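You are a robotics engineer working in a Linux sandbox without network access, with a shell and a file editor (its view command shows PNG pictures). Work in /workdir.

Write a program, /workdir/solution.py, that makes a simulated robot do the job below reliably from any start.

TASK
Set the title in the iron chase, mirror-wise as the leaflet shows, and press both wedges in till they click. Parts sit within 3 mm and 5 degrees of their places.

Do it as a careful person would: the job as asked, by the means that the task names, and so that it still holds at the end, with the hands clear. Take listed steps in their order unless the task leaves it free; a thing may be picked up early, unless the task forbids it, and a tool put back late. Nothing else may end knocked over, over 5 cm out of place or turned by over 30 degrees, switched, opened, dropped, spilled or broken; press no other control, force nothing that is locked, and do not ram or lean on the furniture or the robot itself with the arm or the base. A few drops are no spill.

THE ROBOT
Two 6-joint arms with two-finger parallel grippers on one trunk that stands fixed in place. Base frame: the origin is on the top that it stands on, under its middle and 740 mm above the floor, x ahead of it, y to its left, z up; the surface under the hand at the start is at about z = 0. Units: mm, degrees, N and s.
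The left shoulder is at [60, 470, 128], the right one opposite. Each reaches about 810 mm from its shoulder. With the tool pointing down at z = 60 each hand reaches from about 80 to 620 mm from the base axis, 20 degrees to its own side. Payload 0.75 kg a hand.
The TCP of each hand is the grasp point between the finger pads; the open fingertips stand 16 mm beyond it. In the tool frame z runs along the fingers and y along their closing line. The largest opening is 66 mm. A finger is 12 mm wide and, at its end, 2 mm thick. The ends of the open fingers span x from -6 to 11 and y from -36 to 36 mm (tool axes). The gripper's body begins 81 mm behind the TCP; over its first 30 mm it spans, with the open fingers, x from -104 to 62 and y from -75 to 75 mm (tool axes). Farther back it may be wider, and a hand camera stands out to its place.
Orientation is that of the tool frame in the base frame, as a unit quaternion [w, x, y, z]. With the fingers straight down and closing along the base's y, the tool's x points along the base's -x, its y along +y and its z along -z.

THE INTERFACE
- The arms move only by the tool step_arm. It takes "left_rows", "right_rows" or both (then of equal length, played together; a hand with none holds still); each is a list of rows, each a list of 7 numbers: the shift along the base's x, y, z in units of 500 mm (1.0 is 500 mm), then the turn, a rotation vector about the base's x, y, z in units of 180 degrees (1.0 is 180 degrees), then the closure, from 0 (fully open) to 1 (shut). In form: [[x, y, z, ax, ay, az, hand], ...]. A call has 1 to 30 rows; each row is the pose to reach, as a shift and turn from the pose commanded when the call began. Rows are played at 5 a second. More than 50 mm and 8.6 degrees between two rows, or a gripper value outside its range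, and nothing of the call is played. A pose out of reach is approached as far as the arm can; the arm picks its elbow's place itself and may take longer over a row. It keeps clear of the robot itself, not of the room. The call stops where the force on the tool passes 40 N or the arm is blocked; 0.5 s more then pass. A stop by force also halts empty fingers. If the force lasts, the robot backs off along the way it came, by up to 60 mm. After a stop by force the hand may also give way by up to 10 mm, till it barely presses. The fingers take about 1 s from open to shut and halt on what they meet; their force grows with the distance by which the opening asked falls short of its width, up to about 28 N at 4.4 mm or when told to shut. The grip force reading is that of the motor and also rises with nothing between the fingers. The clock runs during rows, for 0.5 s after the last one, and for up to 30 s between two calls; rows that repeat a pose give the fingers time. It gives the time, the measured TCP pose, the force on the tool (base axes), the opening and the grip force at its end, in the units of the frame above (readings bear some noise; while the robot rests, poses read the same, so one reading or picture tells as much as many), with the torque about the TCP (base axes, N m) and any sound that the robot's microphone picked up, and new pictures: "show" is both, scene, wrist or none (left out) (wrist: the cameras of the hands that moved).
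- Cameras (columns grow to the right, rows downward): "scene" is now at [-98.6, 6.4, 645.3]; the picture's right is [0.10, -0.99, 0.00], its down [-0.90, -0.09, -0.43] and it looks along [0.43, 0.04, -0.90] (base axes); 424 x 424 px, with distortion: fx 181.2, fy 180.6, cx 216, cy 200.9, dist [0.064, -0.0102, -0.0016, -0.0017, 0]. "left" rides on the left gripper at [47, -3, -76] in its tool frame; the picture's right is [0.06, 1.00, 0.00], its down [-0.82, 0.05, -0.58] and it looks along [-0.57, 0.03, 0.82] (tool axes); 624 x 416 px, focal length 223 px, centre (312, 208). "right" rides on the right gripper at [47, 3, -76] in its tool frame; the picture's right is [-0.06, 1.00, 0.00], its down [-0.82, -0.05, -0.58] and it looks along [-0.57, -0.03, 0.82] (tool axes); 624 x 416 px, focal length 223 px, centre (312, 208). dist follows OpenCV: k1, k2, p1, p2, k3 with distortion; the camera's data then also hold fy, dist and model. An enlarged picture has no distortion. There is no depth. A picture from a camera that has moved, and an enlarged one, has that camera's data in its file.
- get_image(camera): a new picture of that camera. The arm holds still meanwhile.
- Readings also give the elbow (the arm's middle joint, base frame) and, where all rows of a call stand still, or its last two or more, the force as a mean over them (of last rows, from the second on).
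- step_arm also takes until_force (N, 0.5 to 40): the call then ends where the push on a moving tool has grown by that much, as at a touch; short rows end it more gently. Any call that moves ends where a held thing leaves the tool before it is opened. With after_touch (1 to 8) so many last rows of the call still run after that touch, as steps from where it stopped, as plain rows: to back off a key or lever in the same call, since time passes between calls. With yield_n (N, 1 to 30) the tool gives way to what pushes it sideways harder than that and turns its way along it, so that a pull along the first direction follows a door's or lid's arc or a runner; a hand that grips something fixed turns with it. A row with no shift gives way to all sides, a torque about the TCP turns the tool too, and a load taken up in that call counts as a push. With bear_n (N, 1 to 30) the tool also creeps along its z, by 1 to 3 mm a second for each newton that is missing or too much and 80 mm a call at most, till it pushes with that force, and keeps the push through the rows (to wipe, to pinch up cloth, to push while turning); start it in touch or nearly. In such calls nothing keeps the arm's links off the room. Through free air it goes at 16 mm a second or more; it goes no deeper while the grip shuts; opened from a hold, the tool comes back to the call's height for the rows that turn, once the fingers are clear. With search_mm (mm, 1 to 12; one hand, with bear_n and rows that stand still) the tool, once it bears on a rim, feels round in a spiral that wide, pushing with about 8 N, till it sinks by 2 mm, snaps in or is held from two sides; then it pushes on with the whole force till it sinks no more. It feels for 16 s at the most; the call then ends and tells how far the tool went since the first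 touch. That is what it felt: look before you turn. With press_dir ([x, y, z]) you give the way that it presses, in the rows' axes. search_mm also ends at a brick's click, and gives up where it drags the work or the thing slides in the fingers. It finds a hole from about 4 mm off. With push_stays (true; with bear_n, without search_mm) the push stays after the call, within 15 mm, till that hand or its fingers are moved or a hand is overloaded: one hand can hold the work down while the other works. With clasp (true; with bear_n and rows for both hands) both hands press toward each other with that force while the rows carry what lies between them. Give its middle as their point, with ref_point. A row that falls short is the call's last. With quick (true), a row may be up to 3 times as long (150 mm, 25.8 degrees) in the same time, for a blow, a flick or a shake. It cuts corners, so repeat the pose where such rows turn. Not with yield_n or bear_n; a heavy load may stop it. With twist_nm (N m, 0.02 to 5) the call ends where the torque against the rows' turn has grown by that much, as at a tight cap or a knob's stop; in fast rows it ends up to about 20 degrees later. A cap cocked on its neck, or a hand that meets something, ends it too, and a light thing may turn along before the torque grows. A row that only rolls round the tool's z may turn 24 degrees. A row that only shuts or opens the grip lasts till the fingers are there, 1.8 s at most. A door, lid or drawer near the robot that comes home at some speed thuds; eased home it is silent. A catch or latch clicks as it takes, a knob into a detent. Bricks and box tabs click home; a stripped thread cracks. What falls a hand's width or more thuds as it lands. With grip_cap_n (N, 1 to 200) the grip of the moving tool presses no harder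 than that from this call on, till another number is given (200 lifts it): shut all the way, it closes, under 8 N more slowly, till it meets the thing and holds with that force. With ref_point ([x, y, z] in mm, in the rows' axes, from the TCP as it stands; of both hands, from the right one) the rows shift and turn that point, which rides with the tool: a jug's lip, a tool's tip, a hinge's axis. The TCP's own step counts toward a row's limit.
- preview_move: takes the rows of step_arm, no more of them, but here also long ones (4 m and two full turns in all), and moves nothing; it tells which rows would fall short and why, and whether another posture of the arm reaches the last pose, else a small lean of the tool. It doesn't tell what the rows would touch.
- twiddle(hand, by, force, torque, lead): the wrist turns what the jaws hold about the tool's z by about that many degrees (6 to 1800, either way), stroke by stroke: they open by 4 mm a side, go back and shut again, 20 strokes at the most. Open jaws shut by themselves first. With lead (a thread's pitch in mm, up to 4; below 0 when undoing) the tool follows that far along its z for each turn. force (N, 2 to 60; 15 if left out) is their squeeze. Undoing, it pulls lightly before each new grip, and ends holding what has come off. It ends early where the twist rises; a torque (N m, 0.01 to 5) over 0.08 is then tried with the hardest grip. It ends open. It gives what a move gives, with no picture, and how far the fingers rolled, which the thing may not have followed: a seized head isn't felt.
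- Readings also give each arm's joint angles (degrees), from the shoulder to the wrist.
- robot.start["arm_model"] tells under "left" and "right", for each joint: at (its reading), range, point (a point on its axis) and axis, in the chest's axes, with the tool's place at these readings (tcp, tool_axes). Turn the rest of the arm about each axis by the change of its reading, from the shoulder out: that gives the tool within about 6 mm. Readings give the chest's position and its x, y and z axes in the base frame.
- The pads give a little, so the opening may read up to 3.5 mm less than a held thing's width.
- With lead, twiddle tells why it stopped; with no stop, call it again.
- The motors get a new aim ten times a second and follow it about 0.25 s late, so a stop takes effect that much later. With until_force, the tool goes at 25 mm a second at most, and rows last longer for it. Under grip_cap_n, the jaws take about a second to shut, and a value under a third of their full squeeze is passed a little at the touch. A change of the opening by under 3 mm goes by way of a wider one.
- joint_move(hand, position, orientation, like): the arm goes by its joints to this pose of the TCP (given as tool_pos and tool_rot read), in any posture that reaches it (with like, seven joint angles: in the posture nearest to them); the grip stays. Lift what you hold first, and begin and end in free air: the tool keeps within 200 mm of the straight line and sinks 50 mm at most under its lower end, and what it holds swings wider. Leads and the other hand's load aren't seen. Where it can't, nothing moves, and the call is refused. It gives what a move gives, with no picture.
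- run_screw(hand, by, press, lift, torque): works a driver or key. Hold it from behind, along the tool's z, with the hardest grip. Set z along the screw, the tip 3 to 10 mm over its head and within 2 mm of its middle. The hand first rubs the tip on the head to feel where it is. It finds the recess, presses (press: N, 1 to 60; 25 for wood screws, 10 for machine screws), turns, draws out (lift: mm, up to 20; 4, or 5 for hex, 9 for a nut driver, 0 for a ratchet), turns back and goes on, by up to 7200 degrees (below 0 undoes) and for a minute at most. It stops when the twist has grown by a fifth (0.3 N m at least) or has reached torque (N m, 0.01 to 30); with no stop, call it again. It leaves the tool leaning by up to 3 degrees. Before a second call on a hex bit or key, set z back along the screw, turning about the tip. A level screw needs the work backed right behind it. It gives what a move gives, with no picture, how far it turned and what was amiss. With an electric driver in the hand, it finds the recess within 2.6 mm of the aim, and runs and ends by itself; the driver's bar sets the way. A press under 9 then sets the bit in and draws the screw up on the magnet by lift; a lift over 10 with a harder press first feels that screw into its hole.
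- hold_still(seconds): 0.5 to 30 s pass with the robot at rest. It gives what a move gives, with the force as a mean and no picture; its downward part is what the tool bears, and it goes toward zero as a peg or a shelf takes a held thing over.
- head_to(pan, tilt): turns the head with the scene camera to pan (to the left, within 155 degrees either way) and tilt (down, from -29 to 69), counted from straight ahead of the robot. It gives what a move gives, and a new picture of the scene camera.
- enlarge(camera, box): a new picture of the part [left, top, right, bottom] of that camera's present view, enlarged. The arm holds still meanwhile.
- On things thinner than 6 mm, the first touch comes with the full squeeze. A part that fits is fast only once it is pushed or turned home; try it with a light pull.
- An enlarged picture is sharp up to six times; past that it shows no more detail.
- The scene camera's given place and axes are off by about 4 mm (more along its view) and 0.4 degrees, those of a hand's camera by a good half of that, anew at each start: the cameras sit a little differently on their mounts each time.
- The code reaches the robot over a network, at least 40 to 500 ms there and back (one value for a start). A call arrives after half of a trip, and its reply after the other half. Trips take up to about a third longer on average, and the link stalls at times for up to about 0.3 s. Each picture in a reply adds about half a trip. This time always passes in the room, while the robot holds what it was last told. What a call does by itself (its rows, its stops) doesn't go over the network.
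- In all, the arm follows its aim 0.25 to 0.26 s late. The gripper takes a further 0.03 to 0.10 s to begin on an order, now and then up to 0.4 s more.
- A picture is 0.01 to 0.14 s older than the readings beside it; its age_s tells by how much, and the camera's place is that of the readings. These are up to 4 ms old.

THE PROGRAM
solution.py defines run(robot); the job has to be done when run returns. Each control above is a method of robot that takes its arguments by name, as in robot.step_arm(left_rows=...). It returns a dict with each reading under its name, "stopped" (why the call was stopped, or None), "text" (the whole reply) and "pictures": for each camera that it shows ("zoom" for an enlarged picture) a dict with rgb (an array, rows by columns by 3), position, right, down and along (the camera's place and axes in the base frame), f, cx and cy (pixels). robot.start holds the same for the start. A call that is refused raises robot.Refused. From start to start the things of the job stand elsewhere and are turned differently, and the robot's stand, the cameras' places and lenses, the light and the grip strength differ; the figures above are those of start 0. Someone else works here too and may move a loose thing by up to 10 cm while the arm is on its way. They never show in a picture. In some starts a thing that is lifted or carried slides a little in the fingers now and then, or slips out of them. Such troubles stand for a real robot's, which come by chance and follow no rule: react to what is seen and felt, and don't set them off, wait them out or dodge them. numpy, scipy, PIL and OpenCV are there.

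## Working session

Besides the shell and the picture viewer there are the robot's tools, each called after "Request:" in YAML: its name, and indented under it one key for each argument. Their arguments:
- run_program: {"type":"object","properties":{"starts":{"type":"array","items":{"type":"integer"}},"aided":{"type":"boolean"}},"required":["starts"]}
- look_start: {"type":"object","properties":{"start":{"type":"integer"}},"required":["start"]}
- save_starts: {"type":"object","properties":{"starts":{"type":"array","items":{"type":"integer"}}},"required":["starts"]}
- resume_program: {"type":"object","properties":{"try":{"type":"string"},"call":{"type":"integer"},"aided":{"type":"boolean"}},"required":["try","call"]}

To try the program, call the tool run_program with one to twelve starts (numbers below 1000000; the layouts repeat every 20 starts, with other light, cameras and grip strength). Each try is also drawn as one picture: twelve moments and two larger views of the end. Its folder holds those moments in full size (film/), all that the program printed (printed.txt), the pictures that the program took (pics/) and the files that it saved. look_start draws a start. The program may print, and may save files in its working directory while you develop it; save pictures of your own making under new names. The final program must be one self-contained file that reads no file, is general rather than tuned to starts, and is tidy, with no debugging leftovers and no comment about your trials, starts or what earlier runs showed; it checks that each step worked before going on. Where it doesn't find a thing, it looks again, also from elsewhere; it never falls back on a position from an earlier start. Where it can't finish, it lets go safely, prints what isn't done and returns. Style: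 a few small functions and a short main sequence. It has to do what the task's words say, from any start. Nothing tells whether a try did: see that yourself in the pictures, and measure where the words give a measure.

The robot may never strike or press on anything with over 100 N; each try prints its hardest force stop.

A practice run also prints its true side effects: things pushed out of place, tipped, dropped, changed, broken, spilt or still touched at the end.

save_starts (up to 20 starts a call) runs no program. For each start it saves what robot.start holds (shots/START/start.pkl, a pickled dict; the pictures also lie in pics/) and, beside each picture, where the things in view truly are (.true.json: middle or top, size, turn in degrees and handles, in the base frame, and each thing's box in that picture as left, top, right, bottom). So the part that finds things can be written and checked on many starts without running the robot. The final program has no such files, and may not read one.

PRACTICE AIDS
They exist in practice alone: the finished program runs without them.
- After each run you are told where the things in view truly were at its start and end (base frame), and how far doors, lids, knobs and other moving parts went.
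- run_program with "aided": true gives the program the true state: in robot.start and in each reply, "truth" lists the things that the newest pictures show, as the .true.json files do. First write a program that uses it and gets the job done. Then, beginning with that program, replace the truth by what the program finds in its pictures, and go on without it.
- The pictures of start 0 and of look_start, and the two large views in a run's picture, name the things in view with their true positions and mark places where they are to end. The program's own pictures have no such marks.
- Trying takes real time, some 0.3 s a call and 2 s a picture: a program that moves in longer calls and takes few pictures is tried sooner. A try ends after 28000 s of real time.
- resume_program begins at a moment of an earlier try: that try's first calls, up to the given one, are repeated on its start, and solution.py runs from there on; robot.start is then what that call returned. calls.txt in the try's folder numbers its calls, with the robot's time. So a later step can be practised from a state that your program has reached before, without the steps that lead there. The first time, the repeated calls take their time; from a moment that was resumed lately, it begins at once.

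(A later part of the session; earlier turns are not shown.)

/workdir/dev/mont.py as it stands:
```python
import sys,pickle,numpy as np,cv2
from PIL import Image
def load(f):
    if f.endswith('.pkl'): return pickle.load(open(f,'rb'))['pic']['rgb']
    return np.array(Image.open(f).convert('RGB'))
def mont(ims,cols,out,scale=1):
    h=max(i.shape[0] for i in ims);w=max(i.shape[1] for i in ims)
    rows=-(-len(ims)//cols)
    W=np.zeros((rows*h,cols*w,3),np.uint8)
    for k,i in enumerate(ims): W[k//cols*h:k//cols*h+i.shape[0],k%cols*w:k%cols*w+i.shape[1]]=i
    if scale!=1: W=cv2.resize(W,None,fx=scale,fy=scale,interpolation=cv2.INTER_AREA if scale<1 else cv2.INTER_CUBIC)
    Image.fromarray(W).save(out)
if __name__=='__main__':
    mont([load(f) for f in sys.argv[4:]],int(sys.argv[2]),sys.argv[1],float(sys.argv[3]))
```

Request:
run_program:
  starts: [3,9,10,11,12,16,17,19]
  aided: true

```text
start 3: the program ran to its end; ended at 6 s after 9 calls; force stops 0; side effects: none; picture: runs/008_start3/film.png
truly, at the start (base frame, mm): iron chase middle [311.0, 13.0, 9.0], turned 96.0 degrees; letter m type middle [132.0, -142.0, 12.0], turned 107.0 degrees; letter u type middle [266.0, 266.0, 12.0], turned 156.0 degrees; letter b type middle [130.0, -278.0, 12.0], turned -94.0 degrees; letter l type middle [46.0, 209.0, 12.0], turned -103.0 degrees; letter a type middle [174.0, -38.0, 12.0], turned -105.0 degrees; rosette type middle [375.0, -279.0, 12.0], turned 61.0 degrees; wooden spacer middle [246.0, 202.0, 10.0], turned -134.0 degrees; wooden spacer middle [212.0, -144.0, 10.0], turned -43.0 degrees; red wedge middle [78.0, -213.0, 11.0], turned 147.0 degrees; orange wedge middle [223.0, 98.0, 11.0], turned -179.0 degrees; title leaflet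 middle [488.0, 26.0, 147.0], turned -90.0 degrees; red handle middle [305.0, -325.0, 45.0], turned -90.0 degrees; green handle middle [375.0, -325.0, 45.0], turned -90.0 degrees; blue handle middle [235.0, -325.0, 45.0], turned -90.0 degrees; white handle middle [335.0, -390.0, 45.0], turned -90.0 degrees
truly, at the end (base frame, mm): iron chase middle [311.0, 13.0, 9.0], turned 96.0 degrees; letter m type middle [132.0, -142.0, 12.0], turned 107.0 degrees; letter u type middle [266.0, 266.0, 12.0], turned 156.0 degrees; letter b type middle [130.0, -278.0, 12.0], turned -94.0 degrees; letter l type middle [46.0, 209.0, 12.0], turned -103.0 degrees; letter a type middle [174.0, -38.0, 12.0], turned -105.0 degrees; rosette type middle [375.0, -279.0, 12.0], turned 61.0 degrees; wooden spacer middle [246.0, 202.0, 10.0], turned -134.0 degrees; wooden spacer middle [212.0, -144.0, 10.0], turned -43.0 degrees; red wedge middle [78.0, -213.0, 11.0], turned 147.0 degrees; orange wedge middle [223.0, 98.0, 11.0], turned -179.0 degrees; yellow handle middle [235.0, -390.0, 45.0], turned -90.0 degrees; white handle middle [335.0, -390.0, 45.0], turned -90.0 degrees; ferrule middle [225.0, -460.0, 7.0], turned -90.0 degrees; ferrule middle [225.0, -515.0, 7.0], turned -90.0 degrees; iron tool stand middle [310.0, -570.0, 17.0], turned -90.0 degrees

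start 9: the program ran to its end; ended at 7 s after 9 calls; force stops 0; side effects: none; picture: runs/008_start9/film.png
truly, at the start (base frame, mm): iron chase middle [263.0, 34.0, 9.0], turned 161.0 degrees; letter m type middle [449.0, -307.0, 12.0], turned -68.0 degrees; letter u type middle [380.0, 173.0, 12.0], turned 174.0 degrees; letter b type middle [319.0, -121.0, 12.0], turned 22.0 degrees; letter l type middle [160.0, 197.0, 12.0], turned 15.0 degrees; letter a type middle [381.0, 248.0, 12.0], turned -171.0 degrees; rosette type middle [364.0, -183.0, 12.0], turned 57.0 degrees; wooden spacer middle [288.0, 227.0, 10.0], turned 108.0 degrees; wooden spacer middle [76.0, -14.0, 10.0], turned -85.0 degrees; red wedge middle [223.0, -91.0, 11.0], turned 48.0 degrees; orange wedge middle [131.0, 321.0, 11.0], turned -137.0 degrees; title leaflet middle [482.0, -29.0, 147.0], turned -90.0 degrees; red handle middle [305.0, -325.0, 45.0], turned -90.0 degrees; blue handle middle [235.0, -325.0, 45.0], turned -90.0 degrees; green handle middle [375.0, -325.0, 45.0], turned -90.0 degrees; yellow handle middle [235.0, -390.0, 45.0], turned -90.0 degrees
truly, at the end (base frame, mm): iron chase middle [263.0, 34.0, 9.0], turned 161.0 degrees; letter m type middle [449.0, -307.0, 12.0], turned -68.0 degrees; letter u type middle [380.0, 173.0, 12.0], turned 174.0 degrees; letter b type middle [319.0, -121.0, 12.0], turned 22.0 degrees; letter l type middle [160.0, 197.0, 12.0], turned 15.0 degrees; letter a type middle [381.0, 248.0, 12.0], turned -171.0 degrees; rosette type middle [364.0, -183.0, 12.0], turned 57.0 degrees; wooden spacer middle [288.0, 227.0, 10.0], turned 108.0 degrees; wooden spacer middle [76.0, -14.0, 10.0], turned -85.0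 degrees; red wedge middle [223.0, -91.0, 11.0], turned 48.0 degrees; orange wedge middle [131.0, 321.0, 11.0], turned -137.0 degrees; yellow handle middle [235.0, -390.0, 45.0], turned -90.0 degrees; white handle middle [335.0, -390.0, 45.0], turned -90.0 degrees; ferrule middle [225.0, -460.0, 7.0], turned -90.0 degrees; ferrule middle [225.0, -515.0, 7.0], turned -90.0 degrees; iron tool stand middle [310.0, -570.0, 17.0], turned -90.0 degrees

start 10: the program ran to its end; ended at 7 s after 9 calls; force stops 0; side effects: none; picture: runs/008_start10/film.png
truly, at the start (base frame, mm): iron chase middle [228.0, 22.0, 9.0], turned -172.0 degrees; letter m type middle [90.0, 82.0, 12.0], turned -105.0 degrees; letter u type middle [264.0, 134.0, 12.0], turned -162.0 degrees; letter b type middle [203.0, 163.0, 12.0], turned -180.0 degrees; letter l type middle [121.0, 230.0, 12.0], turned 103.0 degrees; letter a type middle [103.0, -141.0, 12.0], turned -19.0 degrees; rosette type middle [204.0, -132.0, 12.0], turned 157.0 degrees; wooden spacer middle [159.0, 341.0, 10.0], turned 164.0 degrees; wooden spacer middle [288.0, -189.0, 10.0], turned 81.0 degrees; red wedge middle [118.0, -217.0, 11.0], turned -121.0 degrees; orange wedge middle [241.0, 196.0, 11.0], turned -12.0 degrees; title leaflet middle [416.0, 28.0, 147.0], turned -94.0 degrees; green handle middle [325.0, -275.0, 45.0], turned -90.0 degrees; red handle middle [255.0, -275.0, 45.0], turned -90.0 degrees; blue handle middle [185.0, -275.0, 45.0], turned -90.0 degrees; white handle middle [285.0, -340.0, 45.0], turned -90.0 degrees
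truly, at the end (base frame, mm): iron chase middle [228.0, 22.0, 9.0], turned -172.0 degrees; letter m type middle [90.0, 82.0, 12.0], turned -105.0 degrees; letter u type middle [264.0, 134.0, 12.0], turned -162.0 degrees; letter b type middle [203.0, 163.0, 12.0], turned -180.0 degrees; letter l type middle [121.0, 230.0, 12.0], turned 103.0 degrees; letter a type middle [103.0, -141.0, 12.0], turned -19.0 degrees; rosette type middle [204.0, -132.0, 12.0], turned 157.0 degrees; wooden spacer middle [159.0, 341.0, 10.0], turned 164.0 degrees; wooden spacer middle [288.0, -189.0, 10.0], turned 81.0 degrees; red wedge middle [118.0, -217.0, 11.0], turned -121.0 degrees; orange wedge middle [241.0, 196.0, 11.0], turned -12.0 degrees; tool leaflet middle [431.0, -520.0, 147.0], turned -90.0 degrees; iron tool stand middle [260.0, -520.0, 17.0], turned -90.0 degrees; white handle middle [285.0, -340.0, 45.0], turned -90.0 degrees; ferrule middle [175.0, -465.0, 7.0], turned -90.0 degrees; ferrule middle [175.0, -520.0, 7.0], turned -90.0 degrees

start 11: the program ran to its end; ended at 9 s after 9 calls; force stops 0; side effects: none; picture: runs/008_start11/film.png
truly, at the start (base frame, mm): iron chase middle [307.0, 164.0, 9.0], turned -71.0 degrees; letter m type middle [289.0, -4.0, 12.0], turned 128.0 degrees; letter u type middle [358.0, 322.0, 12.0], turned -148.0 degrees; letter b type middle [203.0, -107.0, 12.0], turned 91.0 degrees; letter l type middle [174.0, 185.0, 12.0], turned 173.0 degrees; letter a type middle [234.0, 308.0, 12.0], turned 164.0 degrees; rosette type middle [309.0, -169.0, 12.0], turned 25.0 degrees; wooden spacer middle [258.0, 360.0, 10.0], turned -177.0 degrees; wooden spacer middle [155.0, -22.0, 10.0], turned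 -169.0 degrees; red wedge middle [140.0, 67.0, 11.0], turned -131.0 degrees; orange wedge middle [211.0, 30.0, 11.0], turned -15.0 degrees; tool leaflet middle [483.0, -520.0, 148.0], turned -90.0 degrees; iron tool stand middle [310.0, -520.0, 17.0], turned -90.0 degrees; white handle middle [335.0, -340.0, 45.0], turned -90.0 degrees; green handle middle [375.0, -275.0, 45.0], turned -90.0 degrees; ferrule middle [225.0, -465.0, 7.0], turned -90.0 degrees
truly, at the end (base frame, mm): iron chase middle [307.0, 164.0, 9.0], turned -71.0 degrees; letter m type middle [289.0, -4.0, 12.0], turned 128.0 degrees; letter u type middle [358.0, 322.0, 12.0], turned -148.0 degrees; letter b type middle [203.0, -107.0, 12.0], turned 91.0 degrees; letter l type middle [174.0, 185.0, 12.0], turned 173.0 degrees; letter a type middle [234.0, 308.0, 12.0], turned 164.0 degrees; rosette type middle [309.0, -169.0, 12.0], turned 25.0 degrees; wooden spacer middle [258.0, 360.0, 10.0], turned -177.0 degrees; wooden spacer middle [155.0, -22.0, 10.0], turned -169.0 degrees; red wedge middle [140.0, 67.0, 11.0], turned -131.0 degrees; orange wedge middle [211.0, 30.0, 11.0], turned -15.0 degrees; iron tool stand middle [310.0, -520.0, 17.0], turned -90.0 degrees; ferrule middle [225.0, -465.0, 7.0], turned -90.0 degrees; ferrule middle [225.0, -520.0, 7.0], turned -90.0 degrees; tool leaflet middle [482.0, -520.0, 147.0], turned -90.0 degrees; yellow handle middle [235.0, -340.0, 45.0], turned -90.0 degrees

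start 12: the program ran to its end; ended at 7 s after 9 calls; force stops 0; side effects: none; picture: runs/008_start12/film.png
truly, at the start (base frame, mm): iron chase middle [321.0, -2.0, 9.0], turned -89.0 degrees; letter m type middle [199.0, -91.0, 12.0], turned -94.0 degrees; letter u type middle [492.0, 271.0, 12.0], turned 130.0 degrees; letter b type middle [270.0, -121.0, 12.0], turned -87.0 degrees; letter l type middle [189.0, 131.0, 12.0], turned -44.0 degrees; letter a type middle [364.0, 179.0, 12.0], turned 145.0 degrees; rosette type middle [164.0, -210.0, 12.0], turned -52.0 degrees; wooden spacer middle [252.0, 276.0, 10.0], turned 114.0 degrees; wooden spacer middle [166.0, 19.0, 10.0], turned -82.0 degrees; red wedge middle [276.0, -230.0, 11.0], turned -31.0 degrees; orange wedge middle [352.0, 241.0, 11.0], turned 55.0 degrees; title leaflet middle [469.0, -34.0, 147.0], turned -92.0 degrees; green handle middle [375.0, -325.0, 45.0], turned -90.0 degrees; red handle middle [305.0, -325.0, 45.0], turned -90.0 degrees; blue handle middle [235.0, -325.0, 45.0], turned -90.0 degrees; white handle middle [335.0, -390.0, 45.0], turned -90.0 degrees
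truly, at the end (base frame, mm): iron chase middle [321.0, -2.0, 9.0], turned -89.0 degrees; letter m type middle [199.0, -91.0, 12.0], turned -94.0 degrees; letter u type middle [492.0, 271.0, 12.0], turned 130.0 degrees; letter b type middle [270.0, -121.0, 12.0], turned -87.0 degrees; letter l type middle [189.0, 131.0, 12.0], turned -44.0 degrees; letter a type middle [364.0, 179.0, 12.0], turned 145.0 degrees; rosette type middle [164.0, -210.0, 12.0], turned -52.0 degrees; wooden spacer middle [252.0, 276.0, 10.0], turned 114.0 degrees; wooden spacer middle [166.0, 19.0, 10.0], turned -82.0 degrees; red wedge middle [276.0, -230.0, 11.0], turned -31.0 degrees; orange wedge middle [352.0, 241.0, 11.0], turned 55.0 degrees; yellow handle middle [235.0, -390.0, 45.0], turned -90.0 degrees; white handle middle [335.0, -390.0, 45.0], turned -90.0 degrees; ferrule middle [225.0, -460.0, 7.0], turned -90.0 degrees; ferrule middle [225.0, -515.0, 7.0], turned -90.0 degrees; iron tool stand middle [310.0, -570.0, 17.0], turned -90.0 degrees

start 16: the program ran to its end; ended at 12 s after 9 calls; force stops 0; side effects: none; picture: runs/008_start16/film.png
truly, at the start (base frame, mm): iron chase middle [247.0, -13.0, 9.0], turned 75.0 degrees; letter m type middle [62.0, -90.0, 12.0], turned 90.0 degrees; letter u type middle [121.0, 341.0, 12.0], turned -178.0 degrees; letter b type middle [86.0, 46.0, 12.0], turned -92.0 degrees; letter l type middle [155.0, 221.0, 12.0], turned 133.0 degrees; letter a type middle [267.0, 368.0, 12.0], turned 132.0 degrees; rosette type middle [15.0, -180.0, 12.0], turned 112.0 degrees; wooden spacer middle [300.0, 226.0, 10.0], turned 27.0 degrees; wooden spacer middle [209.0, -217.0, 10.0], turned -143.0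 degrees; red wedge middle [259.0, -159.0, 11.0], turned 74.0 degrees; orange wedge middle [221.0, 244.0, 11.0], turned 67.0 degrees; title leaflet middle [425.0, 43.0, 147.0], turned -90.0 degrees; red handle middle [255.0, -275.0, 45.0], turned -90.0 degrees; green handle middle [325.0, -275.0, 45.0], turned -90.0 degrees; blue handle middle [185.0, -275.0, 45.0], turned -90.0 degrees; white handle middle [285.0, -340.0, 45.0], turned -90.0 degrees
truly, at the end (base frame, mm): iron chase middle [247.0, -13.0, 9.0], turned 75.0 degrees; letter m type middle [62.0, -90.0, 12.0], turned 90.0 degrees; letter u type middle [121.0, 341.0, 12.0], turned -178.0 degrees; letter b type middle [86.0, 46.0, 12.0], turned -92.0 degrees; letter l type middle [155.0, 221.0, 12.0], turned 133.0 degrees; letter a type middle [267.0, 368.0, 12.0], turned 132.0 degrees; rosette type middle [15.0, -180.0, 12.0], turned 112.0 degrees; wooden spacer middle [300.0, 226.0, 10.0], turned 27.0 degrees; wooden spacer middle [209.0, -217.0, 10.0], turned -143.0 degrees; red wedge middle [259.0, -159.0, 11.0], turned 74.0 degrees; orange wedge middle [221.0, 244.0, 11.0], turned 67.0 degrees; tool leaflet middle [431.0, -520.0, 147.0], turned -90.0 degrees; iron tool stand middle [260.0, -520.0, 17.0], turned -90.0 degrees; white handle middle [285.0, -340.0, 45.0], turned -90.0 degrees; ferrule middle [175.0, -465.0, 7.0], turned -90.0 degrees; ferrule middle [175.0, -520.0, 7.0], turned -90.0 degrees

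start 17: the program ran to its end; ended at 9 s after 9 calls; force stops 0; side effects: none; picture: runs/008_start17/film.png
truly, at the start (base frame, mm): iron chase middle [286.0, -25.0, 9.0], turned -84.0 degrees; letter m type middle [215.0, -219.0, 12.0], turned -12.0 degrees; letter u type middle [187.0, -75.0, 12.0], turned -118.0 degrees; letter b type middle [140.0, -201.0, 12.0], turned -153.0 degrees; letter l type middle [78.0, 259.0, 12.0], turned 161.0 degrees; letter a type middle [306.0, 151.0, 12.0], turned -114.0 degrees; rosette type middle [99.0, -305.0, 12.0], turned 114.0 degrees; wooden spacer middle [218.0, 181.0, 10.0], turned -179.0 degrees; wooden spacer middle [336.0, -212.0, 10.0], turned 34.0 degrees; red wedge middle [211.0, -169.0, 11.0], turned 102.0 degrees; orange wedge middle [128.0, 31.0, 11.0], turned 126.0 degrees; title leaflet middle [459.0, 44.0, 147.0], turned -83.0 degrees; green handle middle [375.0, -325.0, 45.0], turned -90.0 degrees; red handle middle [305.0, -325.0, 45.0], turned -90.0 degrees; blue handle middle [235.0, -325.0, 45.0], turned -90.0 degrees; white handle middle [335.0, -390.0, 45.0], turned -90.0 degrees
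truly, at the end (base frame, mm): iron chase middle [286.0, -25.0, 9.0], turned -84.0 degrees; letter m type middle [215.0, -219.0, 12.0], turned -12.0 degrees; letter u type middle [187.0, -75.0, 12.0], turned -118.0 degrees; letter b type middle [140.0, -201.0, 12.0], turned -153.0 degrees; letter l type middle [78.0, 259.0, 12.0], turned 161.0 degrees; letter a type middle [306.0, 151.0, 12.0], turned -114.0 degrees; rosette type middle [99.0, -305.0, 12.0], turned 114.0 degrees; wooden spacer middle [218.0, 181.0, 10.0], turned -179.0 degrees; wooden spacer middle [336.0, -212.0, 10.0], turned 34.0 degrees; red wedge middle [211.0, -169.0, 11.0], turned 102.0 degrees; orange wedge middle [128.0, 31.0, 11.0], turned 126.0 degrees; yellow handle middle [235.0, -390.0, 45.0], turned -90.0 degrees; white handle middle [335.0, -390.0, 45.0], turned -90.0 degrees; ferrule middle [225.0, -460.0, 7.0], turned -90.0 degrees; ferrule middle [225.0, -515.0, 7.0], turned -90.0 degrees; iron tool stand middle [310.0, -570.0, 17.0], turned -90.0 degrees

start 19: the program ran to its end; ended at 8 s after 9 calls; force stops 0; side effects: none; picture: runs/008_start19/film.png
truly, at the start (base frame, mm): iron chase middle [333.0, 90.0, 9.0], turned -89.0 degrees; letter m type middle [197.0, 100.0, 12.0], turned -127.0 degrees; letter u type middle [92.0, 261.0, 12.0], turned -6.0 degrees; letter b type middle [307.0, -93.0, 12.0], turned 56.0 degrees; letter l type middle [239.0, 224.0, 12.0], turned 156.0 degrees; letter a type middle [143.0, 206.0, 12.0], turned 171.0 degrees; rosette type middle [475.0, -180.0, 12.0], turned 95.0 degrees; wooden spacer middle [312.0, 386.0, 10.0], turned -162.0 degrees; wooden spacer middle [153.0, -66.0, 10.0], turned -145.0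 degrees; red wedge middle [354.0, -148.0, 11.0], turned -122.0 degrees; orange wedge middle [312.0, 245.0, 11.0], turned -100.0 degrees; title leaflet middle [482.0, 100.0, 147.0], turned -90.0 degrees; red handle middle [305.0, -225.0, 45.0], turned -90.0 degrees; blue handle middle [235.0, -225.0, 45.0], turned -90.0 degrees; green handle middle [375.0, -225.0, 45.0], turned -90.0 degrees; yellow handle middle [235.0, -290.0, 45.0], turned -90.0 degrees
truly, at the end (base frame, mm): iron chase middle [333.0, 90.0, 9.0], turned -89.0 degrees; letter m type middle [197.0, 100.0, 12.0], turned -127.0 degrees; letter u type middle [92.0, 261.0, 12.0], turned -6.0 degrees; letter b type middle [307.0, -93.0, 12.0], turned 56.0 degrees; letter l type middle [239.0, 224.0, 12.0], turned 156.0 degrees; letter a type middle [143.0, 206.0, 12.0], turned 171.0 degrees; rosette type middle [475.0, -180.0, 12.0], turned 95.0 degrees; wooden spacer middle [312.0, 386.0, 10.0], turned -162.0 degrees; wooden spacer middle [153.0, -66.0, 10.0], turned -145.0 degrees; red wedge middle [354.0, -148.0, 11.0], turned -122.0 degrees; orange wedge middle [312.0, 245.0, 11.0], turned -100.0 degrees; iron tool stand middle [310.0, -470.0, 17.0], turned -90.0 degrees; ferrule middle [225.0, -470.0, 7.0], turned -90.0 degrees; tool leaflet middle [481.0, -470.0, 147.0], turned -90.0 degrees; ferrule middle [225.0, -525.0, 7.0], turned -90.0 degrees; ferrule middle [225.0, -415.0, 7.0], turned -90.0 degrees
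```

```bash
cd /workdir; cat > dev/s1.py <<'E'
import sys; sys.path.insert(0,'dev')
from mont import *
import json
def feats(rgb):
    f=np.log(rgb.astype(np.float32)+10)
    return np.dstack([np.log(rgb.astype(np.float32).mean(2)+10),f[...,0]-f[...,1],f[...,1]-f[...,2]])
def pr(p,X):
    d=np.array(X,float)-p['position'];return p['cx']+p['f']*(d@p['right'])/(d@p['along']),p['cy']+p['f']*(d@p['down'])/(d@p['along'])
def ortho(p,z=0):
    X=np.stack([*np.meshgrid(np.arange(620,-40,-1.),np.arange(520,-420,-1.),indexing='ij'),np.full((660,940),z)],-1)
    u,v=pr(p,X);return cv2.remap(p['rgb'],(u-.5).astype(np.float32),(v-.5).astype(np.float32),cv2.INTER_LINEAR),(u>1)&(u<423)&(v>1)&(v<423)
np.set_printoptions(precision=2,suppress=True,linewidth=200)
ims=[]
for s in (3,9,10,11,12,16,17,19):
    S=pickle.load(open(f'runs/008_start{s}/survey.pkl','rb'));o=np.zeros((660,940,3),np.uint8)
    for p in S['tiles']:
        im,m=ortho(p);o[m]=im[m]
    ims.append(o);row=[]
    T={t['name']:t for t in json.load(open(f'shots/{s}/pics/000_scene.true.json'))['things']}
    for n,z in(('red wedge',14),('orange wedge',14),('wooden spacer',14),('letter m type',4),('iron chase',18)):
        for p in S['tiles']:
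            c=np.array(T[n]['centre']);c[2]=z
            if z==4: c[0]-=12
            u,v=pr(p,c)
            if 20<u<404 and 20<v<404:
                F=feats(p['rgb']);b=F[F[...,0]>np.percentile(F[...,0],20)];ref=np.median(b[b[:,1]<np.percentile(b[:,1],30)],0)
                row.append(np.median(F[int(v)-2:int(v)+3,int(u)-2:int(u)+3].reshape(-1,3),0)-ref);break
    print(s,'table',ref,*row)
mont([ims[i] for i in(1,3,4,5)],2,'pics/m.png',.7)
E
python3 dev/s1.py
```

```text
3 table [ 4.97 -0.06  0.25] [-0.05  1.07 -0.02] [0.15 0.63 0.25] [0.34 0.35 0.16] [-0.63  0.31  0.53] [-0.14  0.13 -0.16]
9 table [ 4.9  -0.04  0.23] [-0.06  1.24  0.04] [0.1  0.75 0.93] [0.32 0.34 0.17] [-0.78  0.29  1.39] [-0.15  0.13 -0.16]
10 table [ 5.   -0.04  0.22] [-0.18  1.27  0.09] [0.09 0.62 0.49] [0.36 0.3  0.17] [-0.69  0.23  0.79] [-0.11  0.13 -0.16]
11 table [ 4.93 -0.17  0.11] [-0.1   1.21  0.02] [0.08 0.66 0.39] [0.34 0.36 0.21] [-0.89  0.34  0.37] [-0.63  0.13 -0.18]
12 table [ 5.17 -0.11  0.13] [-0.18  1.32  0.19] [-0.25  0.74  1.82] [0.26 0.35 0.22] [-0.7   0.27  1.23] [-0.14  0.13 -0.16]
16 table [ 4.82 -0.04  0.23] [-0.08  1.42  0.22] [0.3  0.69 0.43] [0.33 0.38 0.28] [-0.69  0.37  0.2 ] [-0.08  0.12 -0.16]
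17 table [ 5.   -0.04  0.17] [-0.03  1.08 -0.06] [0.18 0.6  0.23] [0.32 0.3  0.12] [-0.13  0.02  0.01] [-0.07  0.12 -0.15]
19 table [ 5.23 -0.05  0.22] [-0.1   1.19 -0.01] [-0.1   0.66  0.47] [0.31 0.27 0.05] [-0.74  0.24  1.22] [-0.29  0.13 -0.15]
```

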